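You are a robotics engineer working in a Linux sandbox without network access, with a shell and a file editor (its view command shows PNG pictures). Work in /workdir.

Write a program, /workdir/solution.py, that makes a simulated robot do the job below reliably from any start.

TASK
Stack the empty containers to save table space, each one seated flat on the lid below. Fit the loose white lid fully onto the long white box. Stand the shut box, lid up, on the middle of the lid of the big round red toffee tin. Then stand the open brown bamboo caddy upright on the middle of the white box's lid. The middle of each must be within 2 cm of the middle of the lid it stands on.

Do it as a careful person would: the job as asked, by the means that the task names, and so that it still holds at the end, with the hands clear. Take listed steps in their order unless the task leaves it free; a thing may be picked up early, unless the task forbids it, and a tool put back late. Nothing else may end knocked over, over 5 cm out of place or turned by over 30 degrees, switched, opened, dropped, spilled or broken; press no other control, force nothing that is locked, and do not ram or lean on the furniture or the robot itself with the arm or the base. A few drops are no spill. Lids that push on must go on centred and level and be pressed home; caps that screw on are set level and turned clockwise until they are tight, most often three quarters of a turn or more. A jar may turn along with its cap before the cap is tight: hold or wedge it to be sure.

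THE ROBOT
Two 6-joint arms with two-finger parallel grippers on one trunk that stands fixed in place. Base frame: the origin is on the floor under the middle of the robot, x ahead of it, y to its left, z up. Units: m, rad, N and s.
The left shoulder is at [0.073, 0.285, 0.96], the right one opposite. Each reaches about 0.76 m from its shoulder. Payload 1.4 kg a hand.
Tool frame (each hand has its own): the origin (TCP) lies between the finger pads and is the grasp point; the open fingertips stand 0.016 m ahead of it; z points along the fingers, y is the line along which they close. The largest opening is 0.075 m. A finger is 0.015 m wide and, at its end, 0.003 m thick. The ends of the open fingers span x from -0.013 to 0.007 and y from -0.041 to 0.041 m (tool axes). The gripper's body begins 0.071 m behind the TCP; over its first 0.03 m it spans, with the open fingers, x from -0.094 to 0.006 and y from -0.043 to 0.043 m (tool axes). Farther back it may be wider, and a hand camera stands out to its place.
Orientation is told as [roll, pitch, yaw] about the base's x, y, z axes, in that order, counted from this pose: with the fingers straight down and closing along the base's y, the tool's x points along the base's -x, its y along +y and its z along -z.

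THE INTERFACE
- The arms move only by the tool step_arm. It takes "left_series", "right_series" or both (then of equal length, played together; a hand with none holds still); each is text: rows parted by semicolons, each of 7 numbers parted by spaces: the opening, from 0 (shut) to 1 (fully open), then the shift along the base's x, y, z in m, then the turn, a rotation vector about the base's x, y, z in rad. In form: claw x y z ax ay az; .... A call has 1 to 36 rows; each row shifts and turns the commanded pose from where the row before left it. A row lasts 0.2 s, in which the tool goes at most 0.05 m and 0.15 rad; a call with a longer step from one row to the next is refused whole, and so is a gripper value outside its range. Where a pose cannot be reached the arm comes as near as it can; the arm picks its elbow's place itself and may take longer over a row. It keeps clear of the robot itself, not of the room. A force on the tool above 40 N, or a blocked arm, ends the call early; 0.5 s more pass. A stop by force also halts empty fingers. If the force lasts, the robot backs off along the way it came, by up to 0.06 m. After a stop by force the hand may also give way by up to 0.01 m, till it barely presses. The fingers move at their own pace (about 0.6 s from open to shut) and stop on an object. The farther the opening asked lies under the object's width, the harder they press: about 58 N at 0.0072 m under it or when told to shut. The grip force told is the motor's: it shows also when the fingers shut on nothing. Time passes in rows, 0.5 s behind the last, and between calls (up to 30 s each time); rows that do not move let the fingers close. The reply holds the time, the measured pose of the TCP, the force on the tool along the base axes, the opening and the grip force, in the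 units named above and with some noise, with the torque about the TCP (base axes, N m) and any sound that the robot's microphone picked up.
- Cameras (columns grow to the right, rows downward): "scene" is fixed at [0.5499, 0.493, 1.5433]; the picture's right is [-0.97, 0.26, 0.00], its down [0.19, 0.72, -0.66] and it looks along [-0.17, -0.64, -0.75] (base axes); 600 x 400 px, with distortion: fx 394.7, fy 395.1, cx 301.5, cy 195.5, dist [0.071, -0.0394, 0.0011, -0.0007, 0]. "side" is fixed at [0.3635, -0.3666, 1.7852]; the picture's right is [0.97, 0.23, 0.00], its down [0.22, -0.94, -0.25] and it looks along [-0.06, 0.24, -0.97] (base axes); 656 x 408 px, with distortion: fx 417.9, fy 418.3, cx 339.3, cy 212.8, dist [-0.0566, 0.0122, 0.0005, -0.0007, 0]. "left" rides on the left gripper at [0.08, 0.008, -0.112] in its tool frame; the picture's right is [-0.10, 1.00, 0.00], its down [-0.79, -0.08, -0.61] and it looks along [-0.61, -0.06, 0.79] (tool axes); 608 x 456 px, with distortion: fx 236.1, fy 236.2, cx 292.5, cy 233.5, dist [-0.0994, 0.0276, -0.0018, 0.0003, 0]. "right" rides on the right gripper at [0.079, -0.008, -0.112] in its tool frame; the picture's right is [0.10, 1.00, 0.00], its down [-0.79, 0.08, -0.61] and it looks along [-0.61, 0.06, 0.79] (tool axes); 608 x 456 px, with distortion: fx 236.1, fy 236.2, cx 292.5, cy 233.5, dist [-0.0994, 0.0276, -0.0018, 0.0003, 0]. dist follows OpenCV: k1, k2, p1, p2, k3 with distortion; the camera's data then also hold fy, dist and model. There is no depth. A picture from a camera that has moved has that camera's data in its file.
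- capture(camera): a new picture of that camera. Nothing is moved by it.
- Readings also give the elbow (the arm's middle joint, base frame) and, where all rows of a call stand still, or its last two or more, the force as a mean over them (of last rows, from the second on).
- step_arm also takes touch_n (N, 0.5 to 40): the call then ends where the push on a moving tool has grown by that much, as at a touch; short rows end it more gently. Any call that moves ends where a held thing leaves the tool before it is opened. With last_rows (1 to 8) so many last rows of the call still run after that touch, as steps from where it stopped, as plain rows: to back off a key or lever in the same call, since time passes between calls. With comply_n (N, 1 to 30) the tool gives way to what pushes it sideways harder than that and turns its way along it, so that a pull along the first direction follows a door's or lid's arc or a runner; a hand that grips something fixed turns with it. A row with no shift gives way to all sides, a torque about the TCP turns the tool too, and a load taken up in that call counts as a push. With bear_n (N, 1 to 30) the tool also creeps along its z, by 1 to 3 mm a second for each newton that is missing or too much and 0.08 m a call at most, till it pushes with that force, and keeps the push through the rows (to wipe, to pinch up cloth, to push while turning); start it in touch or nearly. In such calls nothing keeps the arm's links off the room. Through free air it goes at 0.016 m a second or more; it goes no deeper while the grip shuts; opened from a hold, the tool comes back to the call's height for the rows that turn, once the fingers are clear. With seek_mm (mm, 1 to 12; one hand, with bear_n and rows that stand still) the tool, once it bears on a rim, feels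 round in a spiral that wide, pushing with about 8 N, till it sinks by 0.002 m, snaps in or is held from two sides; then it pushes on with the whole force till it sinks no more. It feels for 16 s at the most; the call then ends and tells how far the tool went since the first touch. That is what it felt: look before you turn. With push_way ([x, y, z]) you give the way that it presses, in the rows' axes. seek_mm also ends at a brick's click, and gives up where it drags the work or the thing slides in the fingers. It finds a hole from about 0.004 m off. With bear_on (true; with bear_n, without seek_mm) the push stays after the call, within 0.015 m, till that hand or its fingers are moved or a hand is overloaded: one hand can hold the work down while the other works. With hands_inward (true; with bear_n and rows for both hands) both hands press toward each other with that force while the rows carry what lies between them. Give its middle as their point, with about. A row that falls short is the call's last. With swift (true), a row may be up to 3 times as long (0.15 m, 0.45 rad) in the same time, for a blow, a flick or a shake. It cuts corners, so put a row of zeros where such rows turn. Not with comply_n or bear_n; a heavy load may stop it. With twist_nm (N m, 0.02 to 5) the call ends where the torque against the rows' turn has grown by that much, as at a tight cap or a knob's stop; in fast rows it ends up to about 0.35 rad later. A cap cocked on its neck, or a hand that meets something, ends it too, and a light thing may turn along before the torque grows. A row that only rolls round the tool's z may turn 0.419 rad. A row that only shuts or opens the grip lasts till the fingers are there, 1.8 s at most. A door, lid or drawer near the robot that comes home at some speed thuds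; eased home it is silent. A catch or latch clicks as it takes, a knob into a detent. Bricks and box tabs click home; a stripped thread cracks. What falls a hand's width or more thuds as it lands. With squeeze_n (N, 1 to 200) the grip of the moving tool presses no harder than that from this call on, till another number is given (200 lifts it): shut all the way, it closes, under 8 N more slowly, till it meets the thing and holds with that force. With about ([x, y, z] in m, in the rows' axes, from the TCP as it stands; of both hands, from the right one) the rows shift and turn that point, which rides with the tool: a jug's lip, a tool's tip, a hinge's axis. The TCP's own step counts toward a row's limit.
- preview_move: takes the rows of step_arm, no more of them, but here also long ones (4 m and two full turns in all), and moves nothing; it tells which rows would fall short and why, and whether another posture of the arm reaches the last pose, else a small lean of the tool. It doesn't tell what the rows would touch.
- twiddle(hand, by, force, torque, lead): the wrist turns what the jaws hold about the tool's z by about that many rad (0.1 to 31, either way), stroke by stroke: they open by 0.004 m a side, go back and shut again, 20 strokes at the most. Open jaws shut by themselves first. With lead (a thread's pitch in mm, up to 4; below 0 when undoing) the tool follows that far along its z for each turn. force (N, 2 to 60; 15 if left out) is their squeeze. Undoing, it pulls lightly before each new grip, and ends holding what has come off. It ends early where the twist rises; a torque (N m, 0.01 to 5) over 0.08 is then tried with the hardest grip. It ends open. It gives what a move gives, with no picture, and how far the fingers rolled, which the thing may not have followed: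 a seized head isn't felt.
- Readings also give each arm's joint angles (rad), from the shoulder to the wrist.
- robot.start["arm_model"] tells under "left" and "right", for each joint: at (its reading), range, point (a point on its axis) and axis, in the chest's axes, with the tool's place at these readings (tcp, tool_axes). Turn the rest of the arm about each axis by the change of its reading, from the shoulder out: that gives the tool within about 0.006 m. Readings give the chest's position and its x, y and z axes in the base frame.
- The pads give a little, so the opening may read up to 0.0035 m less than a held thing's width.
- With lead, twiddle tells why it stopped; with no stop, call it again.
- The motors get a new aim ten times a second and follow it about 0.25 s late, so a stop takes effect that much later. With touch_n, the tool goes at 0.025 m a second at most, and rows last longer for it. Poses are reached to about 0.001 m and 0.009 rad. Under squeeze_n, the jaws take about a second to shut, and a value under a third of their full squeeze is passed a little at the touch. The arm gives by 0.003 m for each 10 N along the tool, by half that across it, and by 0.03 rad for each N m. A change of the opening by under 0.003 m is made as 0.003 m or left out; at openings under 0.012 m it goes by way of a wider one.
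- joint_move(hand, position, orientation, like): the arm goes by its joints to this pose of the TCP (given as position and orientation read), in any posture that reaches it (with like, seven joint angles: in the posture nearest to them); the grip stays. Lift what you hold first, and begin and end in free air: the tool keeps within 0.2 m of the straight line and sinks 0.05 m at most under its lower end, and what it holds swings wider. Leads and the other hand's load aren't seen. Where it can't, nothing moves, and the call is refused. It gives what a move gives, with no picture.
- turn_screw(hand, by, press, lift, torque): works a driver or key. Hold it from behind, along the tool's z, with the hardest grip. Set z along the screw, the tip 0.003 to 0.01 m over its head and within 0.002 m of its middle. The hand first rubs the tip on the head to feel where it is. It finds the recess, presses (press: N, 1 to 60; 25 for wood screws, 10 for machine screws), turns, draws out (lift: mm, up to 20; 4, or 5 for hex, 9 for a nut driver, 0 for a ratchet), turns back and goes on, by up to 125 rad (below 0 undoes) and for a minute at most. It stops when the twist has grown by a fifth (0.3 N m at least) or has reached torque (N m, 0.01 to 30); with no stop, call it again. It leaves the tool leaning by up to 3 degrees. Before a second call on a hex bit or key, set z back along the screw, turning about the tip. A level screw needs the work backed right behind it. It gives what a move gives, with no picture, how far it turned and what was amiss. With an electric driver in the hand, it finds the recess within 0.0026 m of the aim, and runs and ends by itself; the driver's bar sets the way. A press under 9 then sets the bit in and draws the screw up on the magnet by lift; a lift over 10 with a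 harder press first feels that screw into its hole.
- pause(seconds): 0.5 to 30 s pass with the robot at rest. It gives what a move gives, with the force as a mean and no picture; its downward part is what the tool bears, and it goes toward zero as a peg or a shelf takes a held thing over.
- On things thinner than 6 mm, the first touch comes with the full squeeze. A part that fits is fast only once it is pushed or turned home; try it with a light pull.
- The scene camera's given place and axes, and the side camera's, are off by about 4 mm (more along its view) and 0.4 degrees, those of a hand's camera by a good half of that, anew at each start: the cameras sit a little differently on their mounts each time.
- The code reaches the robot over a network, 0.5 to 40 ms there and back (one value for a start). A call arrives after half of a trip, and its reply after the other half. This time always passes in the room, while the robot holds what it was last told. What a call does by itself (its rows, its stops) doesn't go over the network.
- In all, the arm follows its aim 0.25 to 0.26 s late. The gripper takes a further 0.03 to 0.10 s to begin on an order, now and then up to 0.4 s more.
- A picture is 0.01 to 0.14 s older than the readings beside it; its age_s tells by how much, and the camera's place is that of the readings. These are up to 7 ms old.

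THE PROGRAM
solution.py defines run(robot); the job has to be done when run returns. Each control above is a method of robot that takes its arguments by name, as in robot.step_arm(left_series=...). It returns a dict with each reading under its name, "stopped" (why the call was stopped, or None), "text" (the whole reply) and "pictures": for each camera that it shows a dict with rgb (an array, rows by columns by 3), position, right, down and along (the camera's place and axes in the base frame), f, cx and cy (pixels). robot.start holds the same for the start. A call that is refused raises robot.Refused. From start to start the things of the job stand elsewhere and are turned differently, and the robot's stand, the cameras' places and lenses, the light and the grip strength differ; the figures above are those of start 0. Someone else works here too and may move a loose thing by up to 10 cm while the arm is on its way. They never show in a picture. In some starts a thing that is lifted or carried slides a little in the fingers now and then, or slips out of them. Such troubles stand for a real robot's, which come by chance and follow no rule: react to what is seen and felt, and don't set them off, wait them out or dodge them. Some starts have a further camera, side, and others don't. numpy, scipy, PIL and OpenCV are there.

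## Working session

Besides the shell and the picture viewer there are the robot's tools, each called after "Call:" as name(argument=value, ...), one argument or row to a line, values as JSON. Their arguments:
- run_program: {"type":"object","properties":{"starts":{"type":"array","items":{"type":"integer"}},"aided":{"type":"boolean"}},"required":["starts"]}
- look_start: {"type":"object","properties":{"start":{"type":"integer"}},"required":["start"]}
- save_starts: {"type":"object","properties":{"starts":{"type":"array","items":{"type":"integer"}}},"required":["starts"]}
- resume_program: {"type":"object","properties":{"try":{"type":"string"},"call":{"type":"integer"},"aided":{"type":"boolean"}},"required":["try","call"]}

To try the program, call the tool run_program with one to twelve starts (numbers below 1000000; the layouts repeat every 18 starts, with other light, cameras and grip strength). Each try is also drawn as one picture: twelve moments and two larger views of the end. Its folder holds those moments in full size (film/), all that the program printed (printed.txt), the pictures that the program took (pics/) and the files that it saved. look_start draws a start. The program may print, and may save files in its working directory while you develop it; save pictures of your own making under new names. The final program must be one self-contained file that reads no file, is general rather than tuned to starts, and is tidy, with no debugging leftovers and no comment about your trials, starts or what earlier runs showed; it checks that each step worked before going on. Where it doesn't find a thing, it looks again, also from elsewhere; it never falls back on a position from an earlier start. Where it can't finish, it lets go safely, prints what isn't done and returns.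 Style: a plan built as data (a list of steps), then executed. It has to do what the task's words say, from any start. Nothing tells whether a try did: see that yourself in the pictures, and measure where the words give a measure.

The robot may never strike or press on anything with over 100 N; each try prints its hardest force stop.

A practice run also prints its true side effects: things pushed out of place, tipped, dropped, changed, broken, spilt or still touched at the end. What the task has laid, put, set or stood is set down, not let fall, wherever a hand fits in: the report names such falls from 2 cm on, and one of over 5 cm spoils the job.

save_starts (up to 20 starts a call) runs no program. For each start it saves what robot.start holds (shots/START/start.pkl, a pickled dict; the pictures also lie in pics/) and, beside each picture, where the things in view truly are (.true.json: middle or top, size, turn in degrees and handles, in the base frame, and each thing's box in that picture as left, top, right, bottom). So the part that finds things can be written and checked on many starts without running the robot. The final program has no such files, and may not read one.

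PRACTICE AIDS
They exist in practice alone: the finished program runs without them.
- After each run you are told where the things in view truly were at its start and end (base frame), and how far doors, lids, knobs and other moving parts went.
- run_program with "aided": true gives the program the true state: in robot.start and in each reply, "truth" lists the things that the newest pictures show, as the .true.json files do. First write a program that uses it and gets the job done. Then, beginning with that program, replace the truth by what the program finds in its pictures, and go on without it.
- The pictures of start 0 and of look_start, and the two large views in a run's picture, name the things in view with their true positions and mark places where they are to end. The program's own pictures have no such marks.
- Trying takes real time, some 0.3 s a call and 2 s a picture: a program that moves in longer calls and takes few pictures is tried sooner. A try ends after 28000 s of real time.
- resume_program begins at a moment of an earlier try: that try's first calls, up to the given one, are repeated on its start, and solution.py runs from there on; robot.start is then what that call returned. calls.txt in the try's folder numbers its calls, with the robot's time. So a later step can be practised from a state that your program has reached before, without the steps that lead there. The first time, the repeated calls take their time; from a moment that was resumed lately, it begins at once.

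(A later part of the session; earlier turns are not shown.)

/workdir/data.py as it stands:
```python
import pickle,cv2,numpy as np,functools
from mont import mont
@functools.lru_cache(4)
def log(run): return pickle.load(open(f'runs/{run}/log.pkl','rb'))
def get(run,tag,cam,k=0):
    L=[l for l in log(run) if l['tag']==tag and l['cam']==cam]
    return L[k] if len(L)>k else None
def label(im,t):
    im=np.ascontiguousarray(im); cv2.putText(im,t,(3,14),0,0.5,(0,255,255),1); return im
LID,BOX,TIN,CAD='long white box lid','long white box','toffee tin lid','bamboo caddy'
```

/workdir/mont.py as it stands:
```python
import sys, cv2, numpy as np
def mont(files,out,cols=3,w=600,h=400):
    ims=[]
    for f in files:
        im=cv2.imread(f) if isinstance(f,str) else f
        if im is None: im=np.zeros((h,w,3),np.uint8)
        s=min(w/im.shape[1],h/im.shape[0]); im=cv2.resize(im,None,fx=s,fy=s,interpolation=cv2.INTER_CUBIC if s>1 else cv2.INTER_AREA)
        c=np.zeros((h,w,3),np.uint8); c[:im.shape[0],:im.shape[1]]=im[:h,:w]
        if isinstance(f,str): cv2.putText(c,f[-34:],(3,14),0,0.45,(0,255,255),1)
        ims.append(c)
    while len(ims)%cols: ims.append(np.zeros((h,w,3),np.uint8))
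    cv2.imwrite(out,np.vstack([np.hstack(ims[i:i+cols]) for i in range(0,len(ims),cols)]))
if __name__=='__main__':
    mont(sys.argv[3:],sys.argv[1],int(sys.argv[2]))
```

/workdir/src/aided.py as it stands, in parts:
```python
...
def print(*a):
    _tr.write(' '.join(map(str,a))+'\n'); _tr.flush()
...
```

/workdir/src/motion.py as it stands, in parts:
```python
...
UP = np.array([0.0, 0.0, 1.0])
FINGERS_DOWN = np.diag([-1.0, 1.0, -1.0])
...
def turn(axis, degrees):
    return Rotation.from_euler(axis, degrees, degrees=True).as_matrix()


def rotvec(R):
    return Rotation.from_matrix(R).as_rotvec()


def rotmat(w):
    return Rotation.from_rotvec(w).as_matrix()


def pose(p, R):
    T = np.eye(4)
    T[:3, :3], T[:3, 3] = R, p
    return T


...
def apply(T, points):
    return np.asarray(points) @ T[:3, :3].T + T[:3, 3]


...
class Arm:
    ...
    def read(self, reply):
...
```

View /workdir/view/a.png

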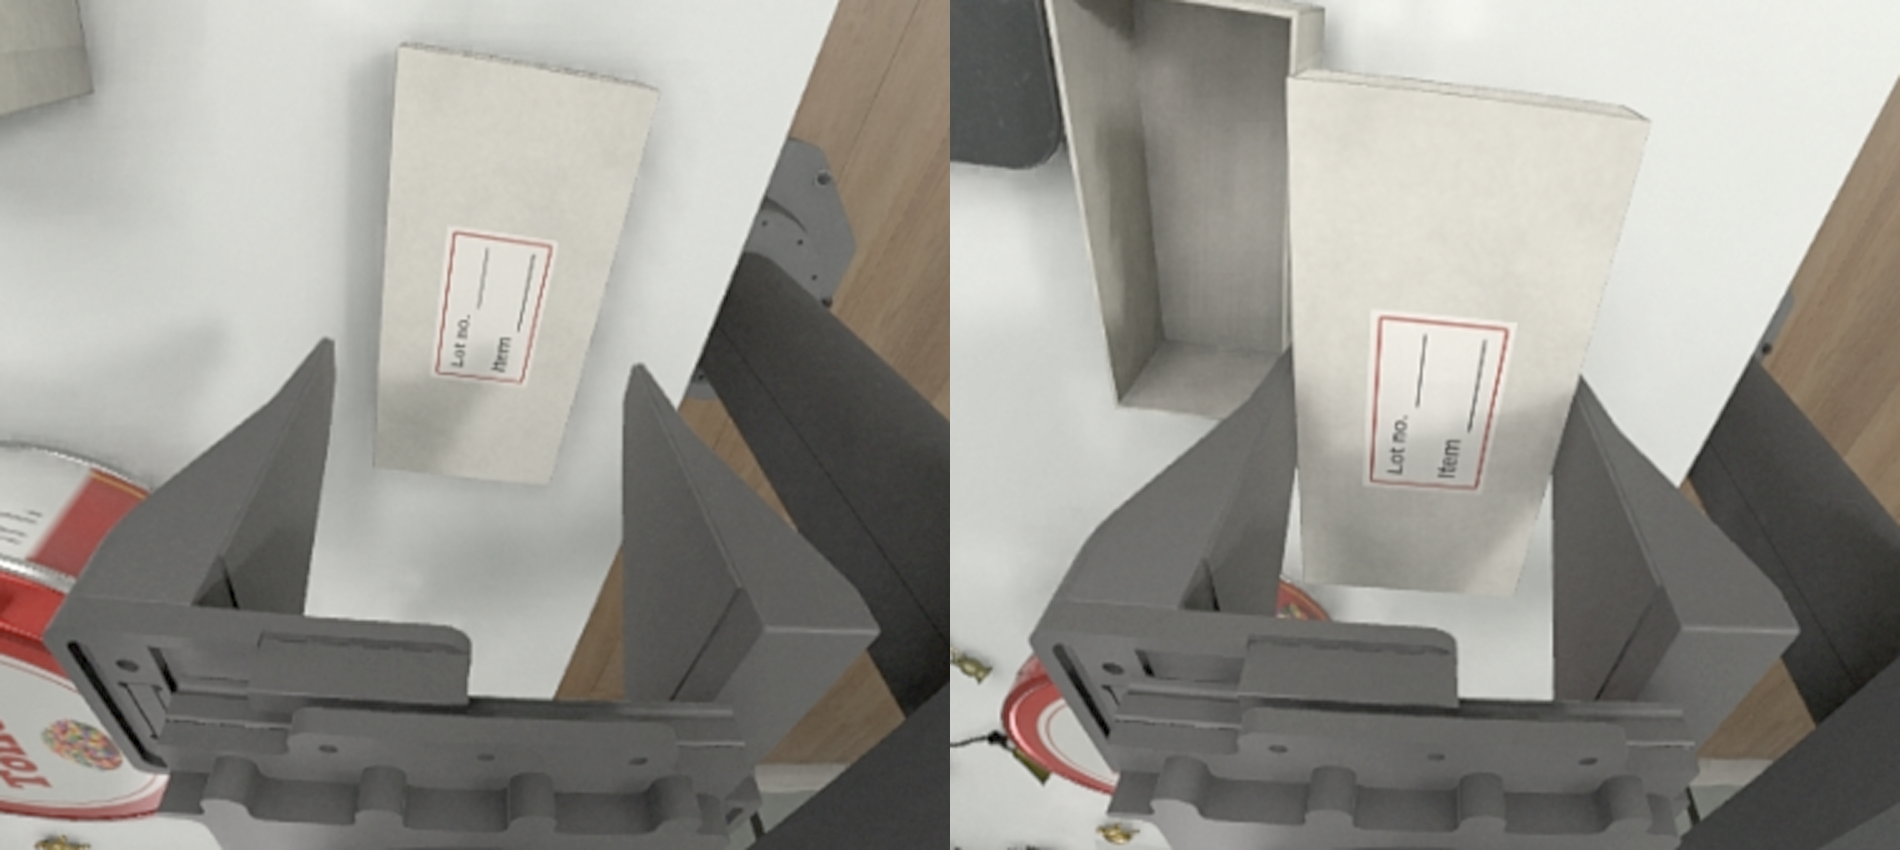

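```bash
cd /workdir && cat >> data.py <<'EOF'
import json,glob
def shot(s):
    d=pickle.load(open(f'shots/{s}/start.pkl','rb')); th={}
    for f in glob.glob(f'shots/{s}/pics/*.true.json'):
        for t in json.load(open(f))['things']: th.setdefault(t['name'],t)
    return d,th
def proj(p,P):
    R=np.array([p['right'],p['down'],p['along']]); K=np.array([[p['f'],0,p['cx']],[0,p.get('fy',p['f']),p['cy']],[0,0,1]])
    return cv2.projectPoints((np.array(P,float).reshape(-1,3)-p['position'])@R.T,np.zeros(3),np.zeros(3),K,np.array(p.get('dist',np.zeros(5))))[0][:,0]
EOF
python - <<'EOF'
from data import *
np.set_printoptions(precision=2,suppress=True,linewidth=200)
rng=np.random.default_rng(0)
for s in range(18):
    d,th=shot(s)
    for cam in ('scene',):
        p=d['pictures'][cam]; rgb=cv2.GaussianBlur(p['rgb'].astype(np.float32),(0,0),0.8)+3; g=rgb.mean(2)
        bal=np.median(rgb[(g>np.percentile(g,65))&(rgb.max(2)<250)],axis=0); n=rgb/bal
        F=np.dstack([n.mean(2),np.log(n[...,0]/n[...,2]),np.log(n[...,0]/n[...,1])])
        def st(P):
            q=np.round(proj(p,P)).astype(int); ok=(q[:,0]>=0)&(q[:,0]<g.shape[1])&(q[:,1]>=0)&(q[:,1]<g.shape[0])
            return np.median(F[q[ok,1],q[ok,0]],axis=0) if ok.any() else None
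        a=rng.uniform(0,6.3,50)
        print(s,np.round(bal),'lid',st(th[LID]['centre']+rng.uniform(-1,1,(50,3))*[.015,.05,0]+[0,0,.009]),'box',st(th[BOX]['centre']+rng.uniform(-1,1,(50,3))*[.015,.05,0.01]),
          'cad',st(th[CAD]['centre']+rng.uniform(-1,1,(50,3))*[.02,.02,.05]),'tin',st(th[TIN]['centre']+np.c_[.085*np.cos(a),.085*np.sin(a),a*0+.009]),'floor',st(rng.uniform(-1,1,(50,3))*[.1,.5,0]+[.1,0,0]))
EOF
```

```text
0 [159. 160. 148.] lid [0.97 0.09 0.03] box [0.47 0.09 0.03] cad [0.08 0.82 0.43] tin [0.6  0.71 0.69] floor [1.03 0.   0.01]
1 [177. 176. 167.] lid [0.98 0.08 0.03] box [0.56 0.08 0.03] cad [0.17 1.   0.45] tin [0.29 1.74 1.57] floor [0.81 0.04 0.02]
2 [180. 192. 195.] lid [1.09 0.07 0.02] box [0.62 0.07 0.02] cad [0.16 0.94 0.44] tin [0.57 0.85 0.82] floor [0.66 0.01 0.  ]
3 [173. 171. 166.] lid [0.89 0.07 0.03] box [0.51 0.09 0.04] cad [0.16 0.95 0.47] tin [0.31 1.52 1.39] floor [0.8  0.03 0.01]
4 [199. 208. 207.] lid [0.94 0.07 0.03] box [0.52 0.08 0.03] cad [0.17 0.58 0.32] tin [0.5  0.58 0.56] floor [ 0.85 -0.01 -0.  ]
5 [157. 158. 154.] lid [0.95 0.08 0.03] box [0.49 0.09 0.04] cad [0.14 1.24 0.54] tin [0.29 1.78 1.6 ] floor [0.85 0.02 0.01]
6 [186. 188. 192.] lid [1.02 0.06 0.02] box [0.47 0.08 0.03] cad [0.17 1.   0.47] tin [0.32 1.73 1.58] floor [ 0.98 -0.   -0.  ]
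7 [168. 161. 158.] lid [1.05 0.06 0.02] box [0.41 0.08 0.02] cad [0.14 0.79 0.42] tin [0.62 0.91 0.92] floor [0.22 0.55 0.28]
8 [177. 189. 189.] lid [0.85 0.08 0.04] box [0.53 0.09 0.04] cad [0.17 1.11 0.5 ] tin [0.3  1.6  1.49] floor [0.98 0.   0.  ]
9 [155. 157. 162.] lid [0.82 0.05 0.01] box [0.35 0.08 0.02] cad [0.14 0.51 0.3 ] tin [0.62 0.58 0.59] floor [ 0.89 -0.   -0.  ]
10 [178. 178. 179.] lid [0.92 0.06 0.02] box [0.38 0.06 0.01] cad [0.14 0.73 0.39] tin [0.46 1.08 1.05] floor [0.72 0.05 0.04]
11 [147. 149. 146.] lid [0.83 0.09 0.03] box [0.48 0.09 0.03] cad [0.16 1.1  0.49] tin [0.26 1.9  1.72] floor [1.04 0.01 0.  ]
12 [183. 188. 183.] lid [0.83 0.08 0.03] box [0.49 0.09 0.03] cad [0.18 0.72 0.37] tin [0.36 1.09 1.01] floor [0.82 0.02 0.01]
13 [167. 168. 168.] lid [0.98 0.07 0.03] box [0.39 0.1  0.04] cad [0.12 0.98 0.48] tin [0.32 1.39 1.31] floor [0.9  0.01 0.  ]
14 [143. 148. 149.] lid [1.01 0.07 0.03] box [0.57 0.09 0.03] cad [0.14 1.39 0.59] tin [0.32 1.48 1.42] floor [0.94 0.   0.  ]
15 [200. 194. 188.] lid [0.9  0.06 0.03] box [0.47 0.08 0.03] cad [0.08 0.93 0.51] tin [0.39 1.26 1.23] floor [ 0.86 -0.   -0.  ]
16 [186. 190. 181.] lid [0.87 0.07 0.03] box [0.38 0.1  0.04] cad [0.06 0.88 0.54] tin [0.48 1.04 0.99] floor [ 0.96 -0.01 -0.  ]
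17 [183. 183. 178.] lid [1.02 0.07 0.03] box [0.47 0.08 0.01] cad [0.14 0.84 0.41] tin [0.42 1.16 1.12] floor [0.56 0.01 0.  ]
```

```bash
mkdir -p /workdir/src && cd /workdir && cat > src/vision.py <<'EOF'


class Edges:
    """Points along a thing's edges, with each edge's direction and the normals of the two faces that meet in it."""

    def __init__(self, segments, spacing=0.005):
        rows = []
        for a, b, first, second in segments:
            a, b = np.array(a, float), np.array(b, float)
            length = np.linalg.norm(b - a)
            n = max(1, round(length / spacing))
            rows += [(a + (b - a) * (i + 0.5) / n, (b - a) / length, first, second) for i in range(n)]
        self.points, self.directions, self.first, self.second = np.array(rows, float).transpose(1, 0, 2)
        self.outward = self.first + self.second
        self.outward /= np.linalg.norm(self.outward, axis=1, keepdims=True)

    def outline(self, eye):
        rays = eye - self.points
        return np.sum(rays * self.first, -1) * np.sum(rays * self.second, -1) < 0


def rectangle(length, width):
    return np.array([[1, 1, 0], [-1, 1, 0], [-1, -1, 0], [1, -1, 0]]) * [length / 2, width / 2, 0]


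def circle(radius, n=40):
    angles = np.arange(n) * 2 * np.pi / n
    return radius * np.column_stack([np.cos(angles), np.sin(angles), np.zeros(n)])


def prism(corners, low, high, ends=(-1, 1)):
    following = np.roll(corners, -1, axis=0)
    normals = np.cross(following - corners, UP)
    normals /= np.linalg.norm(normals, axis=1, keepdims=True)
    segments = []
    for a, b, normal, before in zip(corners, following, normals, np.roll(normals, 1, axis=0)):
        segments.append((a + low * UP, a + high * UP, before, normal))
        segments += [(a + z * UP, b + z * UP, normal, end * UP) for end, z in ((-1, low), (1, high)) if end in ends]
    return segments


def drawn(corners, height):
    """A closed line on a flat top: it counts as an outline whenever the top faces the camera."""
    segments = [s for s in prism(corners, 0, height, (1,)) if s[3][2] > 0]
    return [(a, b, UP + 1e-3 * normal, -UP + 1e-3 * normal) for a, b, normal, _ in segments]


def ramp(value, zero, one):
    return np.clip((value - zero) / (one - zero), 0, 1)


class View:
    def __init__(self, picture):
        self.frame = pose(picture["position"], rotmat(rotvec(np.column_stack([picture[k] for k in ("right", "down", "along")]))))
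        self.focal = np.array([picture["f"], picture.get("fy", picture["f"])])
        self.centre = np.array([picture["cx"], picture["cy"]])
        self.lens = picture.get("dist", np.zeros(5))
        rgb = cv2.GaussianBlur(picture["rgb"].astype(np.float32), (0, 0), 0.8) + 3
        grey, burnt = rgb.mean(2), ramp(rgb.max(2), 248, 256)
        plain = (grey > 0.6 * np.percentile(grey, 95)) & (burnt == 0)
        tint = np.log(rgb[plain][:, 0] / rgb[plain][:, 2])
        plain[plain] = tint < np.percentile(tint, 20) + 0.035
        rgb /= np.median(rgb[plain], axis=0)
        light = rgb.mean(2)
        ruddy, golden = np.log(rgb[..., 0] / rgb[..., 1]), np.log(rgb[..., 1] / rgb[..., 2])
        warm = ruddy + golden
        red = ramp(ruddy - golden, 0.15, 0.4) * ramp(ruddy, 0.2, 0.4)
        self.maps = {
            "card": ramp(warm, 0.01, 0.06) * ramp(warm, 0.3, 0.2) * ramp(light, 0.15, 0.25) * (1 - burnt),
            "red": red,
            "brown": ramp(golden, 0.04, 0.15) * ramp(ruddy, 0.12, 0.25) * ramp(light, 0.5, 0.3) * (1 - red),
            "ink": ramp(ruddy, 0.0, 0.4) * 3 * ramp(light, 0.2, 0.3),
            "dark": ramp(light, 0.9, 0.15),
        }
        self.clear = np.zeros(grey.shape, np.uint8)
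        self.clear[3:-3, 3:-3] = 1

    @property
    def eye(self):
        return self.frame[:3, 3]

    def project(self, points):
        p = (points - self.eye) @ self.frame[:3, :3]
        flat = p[..., :2] / np.maximum(p[..., 2:], 1e-3)
        flat *= np.minimum(1, 2.2 / (np.linalg.norm(flat, axis=-1, keepdims=True) + 1e-9))
        x, y = flat[..., 0], flat[..., 1]
        k1, k2, p1, p2, k3 = self.lens
        r2 = x * x + y * y
        scale = 1 + r2 * (k1 + r2 * (k2 + r2 * k3))
        bent = np.stack([x * scale + 2 * p1 * x * y + p2 * (r2 + 2 * x * x), y * scale + p1 * (r2 + 2 * y * y) + 2 * p2 * x * y], -1)
        return bent * self.focal + self.centre

    def sample(self, image, pixels):
        return map_coordinates(image, [pixels[..., 1], pixels[..., 0]], order=1, output=np.float32)

    def sees(self, pixels):
        return self.sample(self.clear, pixels) > 0.99

    def hide(self, points, margin=3):
        hull = cv2.convexHull(np.int32(self.project(points).round()))
        cv2.fillConvexPoly(self.clear, hull, 0)
        cv2.polylines(self.clear, [hull], True, 0, 2 * margin)

    def trace(self, edges, colour, T, reach):
        """Looks across each outline point for the edge in the picture; gives points, normals, pixels and strengths."""
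        chosen = edges.outline(apply(np.linalg.inv(T), self.eye))
        points = edges.points[chosen]
        at, ahead, out = (self.project(apply(T, points + 1e-4 * d)) for d in (0, edges.directions[chosen], edges.outward[chosen]))
        along = (ahead - at) / (np.linalg.norm(ahead - at, axis=1, keepdims=True) + 1e-12)
        normals = along[:, ::-1] * [1, -1]
        normals *= np.sign(np.sum(normals * (out - at), axis=1, keepdims=True))
        seen = self.sees(at)
        points, at, along, normals = points[seen], at[seen], along[seen], normals[seen]
        offsets = np.arange(-reach - 3, reach + 3.1, 0.5)
        line = at[:, None] + offsets[:, None] * normals[:, None]
        profile = np.mean([self.sample(self.maps[colour], line + s * along[:, None]) for s in (-1.5, 0, 1.5)], axis=0)
        kernel = RIDGE if colour == "ink" else STEP
        response = (correlate1d(profile, kernel, axis=1) * self.sees(line))[:, 5:-5]
        offsets = offsets[5:-5]
        best = 1 + np.argmax((response * (1 - 0.4 * (offsets / reach) ** 2))[:, 1:-1], axis=1)
        before, peak, after = (response[np.arange(len(best)), best + i] for i in (-1, 0, 1))
        found = offsets[best] + np.clip(0.25 * (after - before) / np.maximum(2 * peak - before - after, 1e-6), -0.5, 0.5)
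        return points, normals, at + found[:, None] * normals, ramp(peak, 0.12, 0.35)


STEP = np.array([0.06, 0.14, 0.25, 0.33, 0.22, 0, -0.22, -0.33, -0.25, -0.14, -0.06])
RIDGE = np.array([-0.15, -0.2, -0.15, 0.0, 0.3, 0.4, 0.3, 0.0, -0.15, -0.2, -0.15])


def nudged(T, change):
    return pose(T[:3, 3] + change[:3], rotmat(change[3:]) @ T[:3, :3])


def fit(view, marks, guess, spread, reaches=(12, 8, 5, 3, 2, 2)):
    """Moves a thing's pose, within the given spread, till its marks lie on the picture's edges.

    Gives the pose and, for each mark, how many of its points are in view and how many of them lie on an edge."""
    change, spread = np.zeros(6), np.asarray(spread, float)
    for reach in reaches:
        traces = [view.trace(edges, colour, nudged(guess, change), reach) for edges, colour in marks]
        points, normals, pixels, strength = (np.concatenate(part) for part in zip(*traces))

        def misfit(c):
            return np.sum((view.project(apply(nudged(guess, c), points)) - pixels) * normals, axis=1)

        for scale in (0.5, 0.3, 0.25):
            error = misfit(change)
            slope = np.column_stack([(misfit(change + 1e-5 * e) - error) / 1e-5 for e in np.eye(6)])
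            weight = strength / (1 + (error / (scale * reach + 0.2)) ** 2) ** 2 / (0.6 * reach) ** 2
            change -= np.linalg.solve(slope.T * weight @ slope + np.diag(spread ** -2), slope.T @ (weight * error) + change / spread ** 2)
    hits = np.split(strength * (np.abs(misfit(change)) < 1.3), np.cumsum([len(t[0]) for t in traces])[:-1])
    return nudged(guess, change), [(len(h), float(h.sum())) for h in hits]
EOF
cat > lib.py <<'EOF'
from data import *
from scipy.ndimage import map_coordinates, correlate1d
exec(open('src/motion.py').read()); exec(open('src/vision.py').read())
np.set_printoptions(precision=1,suppress=True,linewidth=200)
def draw(im,view,marks,T,col=(0,255,0),z=1,o=(0,0)):
    for e,c in marks:
        ch=e.outline(apply(np.linalg.inv(T),view.eye)); q=view.project(apply(T,e.points[ch])); s=view.sees(q)
        for p,k in zip(q,s): cv2.circle(im,tuple(np.int32(((p-o+0.5)*z-0.5)*16)),16,col if k else (255,0,255),-1,cv2.LINE_AA,4)
    return im
def tpose(t): return pose(t['centre'],turn('z',t['yaw']))
EOF
python - <<'EOF'
from lib import *
from scipy.optimize import least_squares
lid=(Edges(prism(rectangle(.134,.066),-.009,.009)),'card')
res=[]
for run in ['009_start1','012_start2','012_start3','012_start4','012_start5','012_start6','012_start7']:
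    l=get(run,'lid50','right'); v=View(l['pic']); T=tpose(l['all'][LID])
    T,q=fit(v,[lid],T,[.02,.02,.01,.03,.03,.1],(25,18,12,8,5,3,2,2))
    # rectify top
    xs=np.arange(-.035,.035,.0001); ys=np.arange(-.025,.025,.0001); X,Y=np.meshgrid(xs,ys)
    im=v.sample(v.maps['ink'],v.project(apply(T,np.dstack([X,Y,X*0+.009]))))
    a=im[150:350].mean(0); b=im[:,200:500].mean(1)
    print(run,q,(T[:3,3]-l['all'][LID]['centre'])*1e3,np.degrees(rotvec(T[:3,:3]@tpose(l['all'][LID])[:3,:3].T)),'label x',xs[a[:350].argmax()]*1e3,xs[350+a[350:].argmax()]*1e3,'y',ys[b[:250].argmax()]*1e3,ys[250+b[250:].argmax()]*1e3,a.max())
EOF
```

```text
009_start1 [(88, 88.0)] [ 2.2  8.  -0.5] [-1.2 -0.   2.7] label x -22.99999999999966 23.70000000000168 y -14.100000000000067 13.999999999999762 1.0070126
012_start2 [(88, 82.88867950439453)] [ -9.7 -10.5  -0.1] [-0.   0.7 -4.5] label x -22.399999999999643 23.600000000001675 y -13.70000000000007 14.099999999999758 1.4582376
012_start3 [(88, 88.0)] [-4.2 -1.5 -1.3] [-0.9  0.7 -1.1] label x -22.69999999999965 23.70000000000168 y -14.000000000000068 13.899999999999766 1.3874513
012_start4 [(88, 88.0)] [-1.3  1.  -1.1] [-0.1  0.  -2.4] label x -22.799999999999653 23.600000000001675 y -14.200000000000067 13.599999999999765 1.3058395
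012_start5 [(88, 86.0)] [5.4 0.5 3.8] [-1.2 -0.7 -1.3] label x -22.799999999999653 23.500000000001673 y -14.300000000000066 13.399999999999766 1.1667362
012_start6 [(88, 88.0)] [0.4 9.8 3.6] [0.9 0.1 1.3] label x -22.99999999999966 24.10000000000169 y -14.200000000000067 13.799999999999764 1.3737531
012_start7 [(88, 84.29534912109375)] [-4.2  6.5  0.5] [ 0.7  0.5 -3.6] label x -21.19999999999961 24.90000000000171 y -13.80000000000007 13.599999999999765 1.1247702
```

```bash
cd /workdir && cat > fing.py <<'EOF'
from lib import *
from scipy.optimize import least_squares
l=get('012_start4','lid50','right'); v=View(l['pic']); T=l['tool']['right']
def back(px,axis,val):
    px=np.array(px)/2.5+[100,60]-0.3
    K=np.array([[v.focal[0],0,v.centre[0]],[0,v.focal[1],v.centre[1]],[0,0,1]])
    r=np.r_[cv2.undistortPoints(px[None,None],K,v.lens)[0,0],1]; C=np.linalg.inv(T)@v.frame; d=C[:3,:3]@r; o=C[:3,3]
    return (o+d*(val-o[axis])/d[axis])*1e3
for p in [(322,341),(272,398),(120,520),(85,560),(47,635),(645,367),(690,432),(820,560),(879,631),(328,339),(640,365),(765,628),(175,605)]: print('outer',p,back(p,0,0.007))
for p in [(334,345),(335,385),(320,500),(304,613)]: print('inner',p,back(p,1,-0.0375))
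for p in [(633,368),(623,400),(624,550),(624,700)]: print('inner',p,back(p,1,0.0375))
for p in [(470,635),(470,700),(740,705),(110,790),(760,800)]: print('body',p,back(p,0,0.007))
EOF
python fing.py
```

```text
outer (322, 341) [  7.  -40.   16.1]
outer (272, 398) [  7.  -45.1  -9.4]
outer (120, 520) [  7.  -59.9 -46.7]
outer (85, 560) [  7.  -61.3 -55.3]
outer (47, 635) [  7.  -59.9 -68.5]
outer (645, 367) [ 7.  40.9 16.8]
outer (690, 432) [ 7.  45.2 -9.8]
outer (820, 560) [  7.   59.4 -45.3]
outer (879, 631) [  7.   63.  -59.9]
outer (328, 339) [  7.  -38.8  17.3]
outer (640, 365) [ 7.  39.8 17.6]
outer (765, 628) [  7.   43.2 -59.8]
outer (175, 605) [  7.  -44.7 -61.8]
inner (334, 345) [  5.2 -37.5  17.7]
inner (335, 385) [ -5.7 -37.5  16.1]
inner (320, 500) [-23.6 -37.5  -7.8]
inner (304, 613) [-37.5 -37.5 -30.9]
inner (633, 368) [ 7.1 37.5 15.6]
inner (623, 400) [-3.  37.5 16.1]
inner (624, 550) [-26.   37.5 -15.3]
inner (624, 700) [-46.1  37.5 -43.7]
body (470, 635) [  7.   -2.4 -63.2]
body (470, 700) [  7.   -2.2 -73. ]
body (740, 705) [  7.   34.8 -72.6]
body (110, 790) [  7.  -42.6 -86.9]
body (760, 800) [  7.   33.3 -84.9]
```

```bash
cd /workdir && python - <<'EOF'
s=open('src/vision.py').read()
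a=s.index('def drawn'); b=s.index('def ramp')
s=s[:a]+'''def stroke(points, facing):
    """A line on a face that looks along facing; it is always part of the outline, and its inside lies on its left."""
    points, facing = np.array(points), np.array(facing)
    normals = np.cross(np.diff(points, axis=0), facing)
    return [(a, b, facing + 0.01 * n, -facing + 0.01 * n) for a, b, n in zip(points, points[1:], normals)]


def loop(corners, height):
    return stroke(np.vstack([corners, corners[:1]]) + height * UP, UP)


'''+s[b:]
open('src/vision.py','w').write(s)
EOF
cat > fing.py <<'EOF'
from lib import *
from scipy.optimize import least_squares
def fingers(m,gap):
    seg=[]
    for s in (1,-1):
        outer=np.array([[.007,0,m[0]],[.007,m[1],m[0]],[.007,m[2],-.0096],[.007,m[3],-.044]])
        inner=np.array([[m[4],0,-.03],[m[5],0,m[0]],[.007,0,m[0]]])
        for line,face in ((outer[::-1],[1,0,0]),(inner[::-1],[0,-1,0])):
            P=(line+[0,gap/2,0])*[1,s,1]
            seg+=stroke(P[::s],np.array(face)*[1,s,1])
    return seg
m=np.array([.0165,.003,.0076,.021,-.0365,-.004])
pics=[]
for run in ['009_start1','012_start2','012_start3','012_start4','012_start5','012_start6','012_start7']:
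    for tag,cam in (('lid50','right'),('lid140','right'),('survey','right'),('survey','left')):
        l=get(run,tag,cam); pics.append((run+tag+cam,View(l['pic']),l['tool'][cam],l['gap'][cam]))
for s in range(18):
    d,_=shot(s)
    for cam in ('left','right'):
        R=Rotation.from_euler('xyz',d[cam+'_orientation']).as_matrix()@FINGERS_DOWN
        pics.append((f's{s}{cam}',View(d['pictures'][cam]),pose(d[cam+'_position'],R),d[cam+'_finger_gap']))
sp=[.002]*3+[.004]*3
def build(m): 
    E=Edges.__new__(Edges); rows=[]
    for (a,b,f,g),n in zip(fingers(m,0.075),NS):
        rows+=[(a+(b-a)*(i+.5)/n,(b-a)/np.linalg.norm(b-a),f,g) for i in range(n)]
    E.points,E.directions,E.first,E.second=np.array(rows).transpose(1,0,2); E.outward=E.first+E.second; E.outward/=np.linalg.norm(E.outward,axis=1,keepdims=True); return E
NS=[max(1,round(np.linalg.norm(b-a)/0.003)) for a,b,_,_ in fingers(m,0.075)]
for it in range(3):
    E=build(m); obs=[]
    for name,v,T,g in pics:
        F,q=fit(v,[(E,'dark')],T,sp,(10,7,5,3,2,2)); P,N,X,W=v.trace(E,'dark',F,2)
        idx=np.array([np.argmin(np.linalg.norm(E.points-p,axis=1)) for p in P])
        D=np.linalg.inv(T)@F
        if it==2: print(name,'%d/%d'%(q[0][1],q[0][0]),D[:3,3]*1e3,rotvec(D[:3,:3])*1e3)
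        if q[0][1]>0.55*q[0][0] and 'lid140' not in name and 'surveyright' not in name: obs.append((v,T,idx,N,X,W,np.r_[F[:3,3]-T[:3,3],rotvec(F[:3,:3]@T[:3,:3].T)]))
    def res(x):
        E=build(x[:6]); out=[]
        for k,(v,T,idx,N,X,W,c) in enumerate(obs):
            c=x[6+6*k:12+6*k]; out+=[np.sum((v.project(apply(nudged(T,c),E.points[idx]))-X)*N,1)*W/0.7,c/sp]
        return np.concatenate(out)
    r=least_squares(res,np.r_[m,np.concatenate([o[6] for o in obs])],loss='soft_l1',x_scale=0.001,max_nfev=6); m=r.x[:6]; print(len(obs),np.round(m*1e3,2).tolist(),np.sqrt(np.mean(r.fun**2)))
name,v,T,g=pics[12]; F,q=fit(v,[(E,'dark')],T,sp); im=cv2.resize(get('012_start4','lid50','right')['pic']['rgb'][150:350,100:480,::-1],None,fx=3,fy=3); cv2.imwrite('view/a.png',draw(im,v,[(E,'dark')],F,z=3,o=(100,150)))
EOF
python fing.py
```

```text
46 [16.03, 2.52, 7.0, 21.22, -38.42, -5.32] 0.4994442151821517
46 [15.98, 2.5, 6.95, 21.2, -38.34, -5.69] 0.46488020704109245
009_start1lid50right 69/90 [-2.7  0.8 -0. ] [-0.3  0.1  0.3]
009_start1lid140right 35/90 [-2.1  1.  -1. ] [-0.4 -0.2  0.2]
009_start1surveyright 71/90 [-2.6  0.7 -0.6] [ 0.4 -0.4 -0.1]
009_start1surveyleft 61/90 [-2.7 -1.2 -2.5] [ 1.3 -0.  -0.9]
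012_start2lid50right 67/90 [ 3.3  1.  -2. ] [-0.6  0.3  0.3]
012_start2lid140right 40/90 [ 2.   0.4 -0.2] [-0.7  0.   0.4]
012_start2surveyright 82/90 [ 3.8  0.8 -2. ] [-1.1  0.6  0.4]
012_start2surveyleft 81/90 [ 2.4 -2.7 -1.5] [ 2.6  0.8 -1.4]
012_start3lid50right 70/90 [0.6 1.5 1. ] [-0.3  0.4  0.2]
012_start3lid140right 36/90 [0.7 1.6 0.8] [-0.6 -0.   0.4]
012_start3surveyright 89/90 [0.7 1.6 1.1] [-0.3  0.2  0.2]
012_start3surveyleft 74/90 [-2.2 -1.6 -1.7] [ 0.3 -0.  -0.3]
012_start4lid50right 67/90 [0.6 0.1 0.5] [ 0.7  1.1 -0.3]
012_start4lid140right 36/90 [0.8 0.  0.2] [-0.1  0.2  0.1]
012_start4surveyright 77/90 [ 0.3 -0.1  0.4] [ 1.3  1.4 -0.6]
012_start4surveyleft 80/90 [-1.4 -0.  -2.2] [ 1.8  0.2 -1.5]
012_start5lid50right 61/90 [ 3.  -3.2 -1.7] [0.4 0.4 0. ]
012_start5lid140right 34/90 [ 2.  -3.6  0.1] [-0.2 -0.1  0.5]
012_start5surveyright 78/90 [ 3.1 -3.1 -2. ] [ 1.4 -0.6 -0.4]
012_start5surveyleft 33/90 [ 2.1 -1.4 -1.2] [ 1.8  0.7 -0.8]
012_start6lid50right 77/90 [-0.6 -3.  -3.7] [ 1.2  0.2 -0.4]
012_start6lid140right 37/90 [-0.4 -3.2 -3.2] [ 0.4  0.1 -0.1]
012_start6surveyright 81/90 [-0.4 -3.1 -3.9] [ 2.5 -0.2 -1.2]
012_start6surveyleft 33/90 [ 1.5  1.1 -1. ] [ 0.2  0.3 -0.1]
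012_start7lid50right 65/90 [-4.1 -1.4 -0.7] [-0.2 -0.1  0.5]
012_start7lid140right 36/90 [-3.1 -1.2 -1.9] [-0.3 -0.4  0.2]
012_start7surveyright 79/90 [-3.4 -1.4 -0.7] [ 0.8 -0.5 -0.4]
012_start7surveyleft 84/90 [-1.  -2.1 -5.9] [ 1.2 -1.  -0.3]
s0left 80/90 [ 2.3 -0.4 -2.7] [ 1.1  0.6 -0.6]
s0right 80/90 [ 0.7  1.4 -0.8] [ 1.6 -0.6 -1. ]
s1left 68/90 [-2.5 -1.3 -2.1] [ 1.5  0.4 -0.8]
s1right 78/90 [-2.4  1.2 -0.3] [ 1.5  0.2 -0.7]
s2left 73/90 [ 2.2 -2.5 -0.7] [ 2.3  0.9 -1.4]
s2right 64/90 [ 3.7  0.9 -1.9] [-0.5  1.1  0.4]
s3left 66/90 [-2.  -1.9 -1.4] [ 0.5 -0.2 -0.2]
s3right 77/90 [0.6 1.5 1.3] [ 1.8  0.5 -1.2]
s4left 47/90 [-0.9  0.1 -2.5] [ 1.3  1.  -0.9]
s4right 66/90 [ 0.5 -0.2 -0.8] [ 2.4  0.1 -1.1]
s5left 83/90 [ 4.1 -0.4 -6.2] [ 1.8  0.1 -0.7]
s5right 79/90 [ 2.9 -2.8 -2.8] [ 2.  -1.1 -0.9]
s6left 76/90 [ 2.5  1.1 -5.8] [ 0.9 -0.  -0.6]
s6right 71/90 [-0.7 -2.7 -3.6] [ 1.5  0.4 -0.6]
s7left 85/90 [-0.8 -1.9 -5.4] [ 0.3 -0.4  0.4]
s7right 82/90 [-3.4 -1.6 -1.2] [ 1.8 -1.  -0.7]
s8left 90/90 [ 0.3 -1.9 -0.2] [-1.   0.1  1.1]
s8right 84/90 [ 2.   0.6 -2.4] [-0.  -0.4  0.3]
s9left 75/90 [-2.7 -1.  -0.8] [-0.6  1.   0.2]
s9right 79/90 [ 2.2 -3.  -3.1] [ 2.8  1.  -1.4]
s10left 45/90 [-0.8 -0.  -2.8] [ 1.2  0.2 -1. ]
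s10right 72/90 [-1.5  0.2 -0.1] [ 0.2 -0.7 -0. ]
s11left 73/90 [ 2.1 -3.8 -4.8] [ 0.  -0.5  0.7]
s11right 67/90 [-0.9 -0.5 -2. ] [0.3 0.8 0.1]
s12left 76/90 [ 2.8  0.6 -4.2] [-0.6 -0.5  0.6]
s12right 75/90 [-1.  -1.3 -1. ] [ 1.8 -0.3 -1.1]
s13left 56/90 [-2.   0.7 -4.5] [ 0.3  0.3 -0.4]
s13right 73/90 [-2.8 -1.5 -2.7] [-1.   0.1  1. ]
s14left 76/90 [-0.7  1.1 -4. ] [-2.1  0.2  1.5]
s14right 78/90 [ 0.2  0.9 -1.4] [ 3.1  0.2 -1.7]
s15left 52/90 [ 1.3 -1.6 -3.9] [ 0.3 -0.7 -0.1]
s15right 75/90 [-0.2 -3.3 -1.5] [-0.2  0.5  0.8]
s16left 83/90 [-1.1 -1.8 -3.3] [ 0.2 -0.5  0.4]
s16right 86/90 [ 0.6 -2.6 -3.9] [ 1.9 -0.1 -0.6]
s17left 81/90 [-0.9 -0.2 -1.2] [ 1.7  0.1 -0.8]
s17right 84/90 [ 1.4  0.7 -4.5] [ 2.1 -0.9 -1.2]
46 [15.97, 2.49, 6.94, 21.19, -38.34, -5.75] 0.4627111040723418
```

View /workdir/view/a.png

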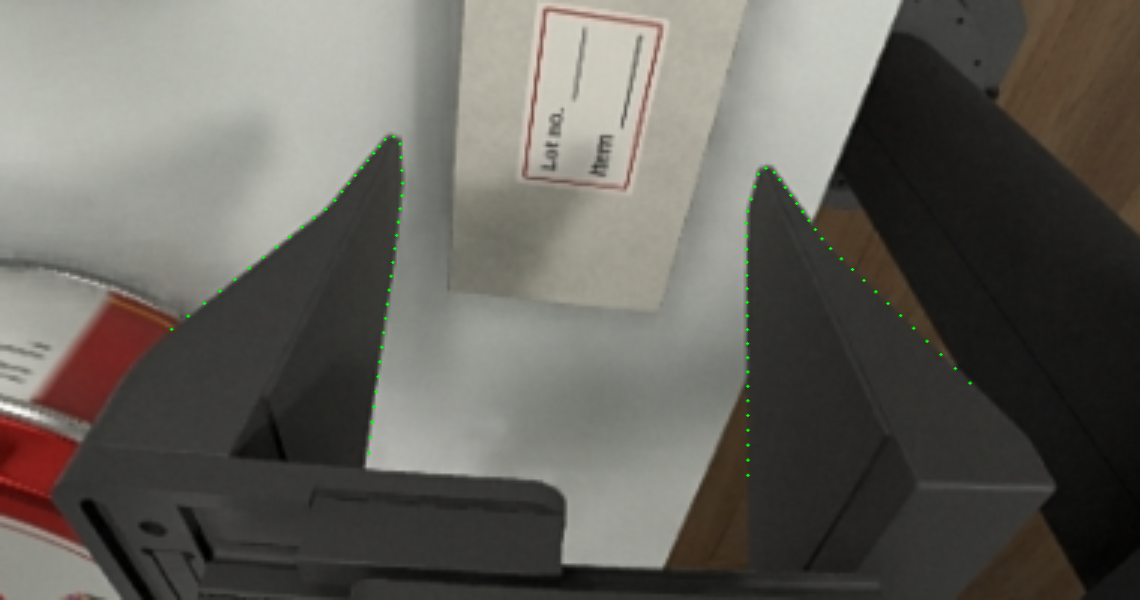

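```bash
cd /workdir && python - <<'EOF'
s=open('fing.py').read()
s=s.replace("P=(line+[0,gap/2,0])","P=(line+[0,gap/2+m[6],0])").replace("m=np.array([.0165,.003,.0076,.021,-.0365,-.004])","m=np.array([.016,.0025,.007,.0212,-.0383,-.0057,0.0005])")
s=s.replace("build(x[:6])","build(x[:7])").replace("x[6+6*k:12+6*k]","x[7+6*k:13+6*k]").replace("m=r.x[:6]","m=r.x[:7]").replace("if it==2: print(name,'%d/%d'%(q[0][1],q[0][0]),D[:3,3]*1e3,rotvec(D[:3,:3])*1e3)","Ds.append(np.r_[D[:3,3],rotvec(D[:3,:3])]*1e3)").replace("obs=[]","obs=[]; Ds=[]")
s=s.replace("    def res(x)","    print('mean',np.mean(Ds[28:],0),'sd',np.std(Ds[28:],0))\n    def res(x)").replace("*W/0.7","*W/1.5")
open('fing.py','w').write(s)
EOF
python fing.py
```

```text
mean [-0.8 -0.8 -1.   0.9  0.3 -0.4] sd [2.  1.5 1.8 1.2 0.6 0.8]
48 [16.01, 2.49, 6.89, 21.06, -38.71, -6.04, 0.62] 0.281200372578478
mean [-0.9 -0.8 -0.8  0.8  0.1 -0.3] sd [2.  1.5 1.8 1.2 0.6 0.8]
48 [16.01, 2.48, 6.88, 21.05, -38.7, -6.11, 0.62] 0.2808951281587283
mean [-0.9 -0.8 -0.8  0.8  0.1 -0.3] sd [2.  1.5 1.8 1.2 0.6 0.8]
48 [16.0, 2.48, 6.88, 21.05, -38.7, -6.12, 0.62] 0.28078328216472015
```

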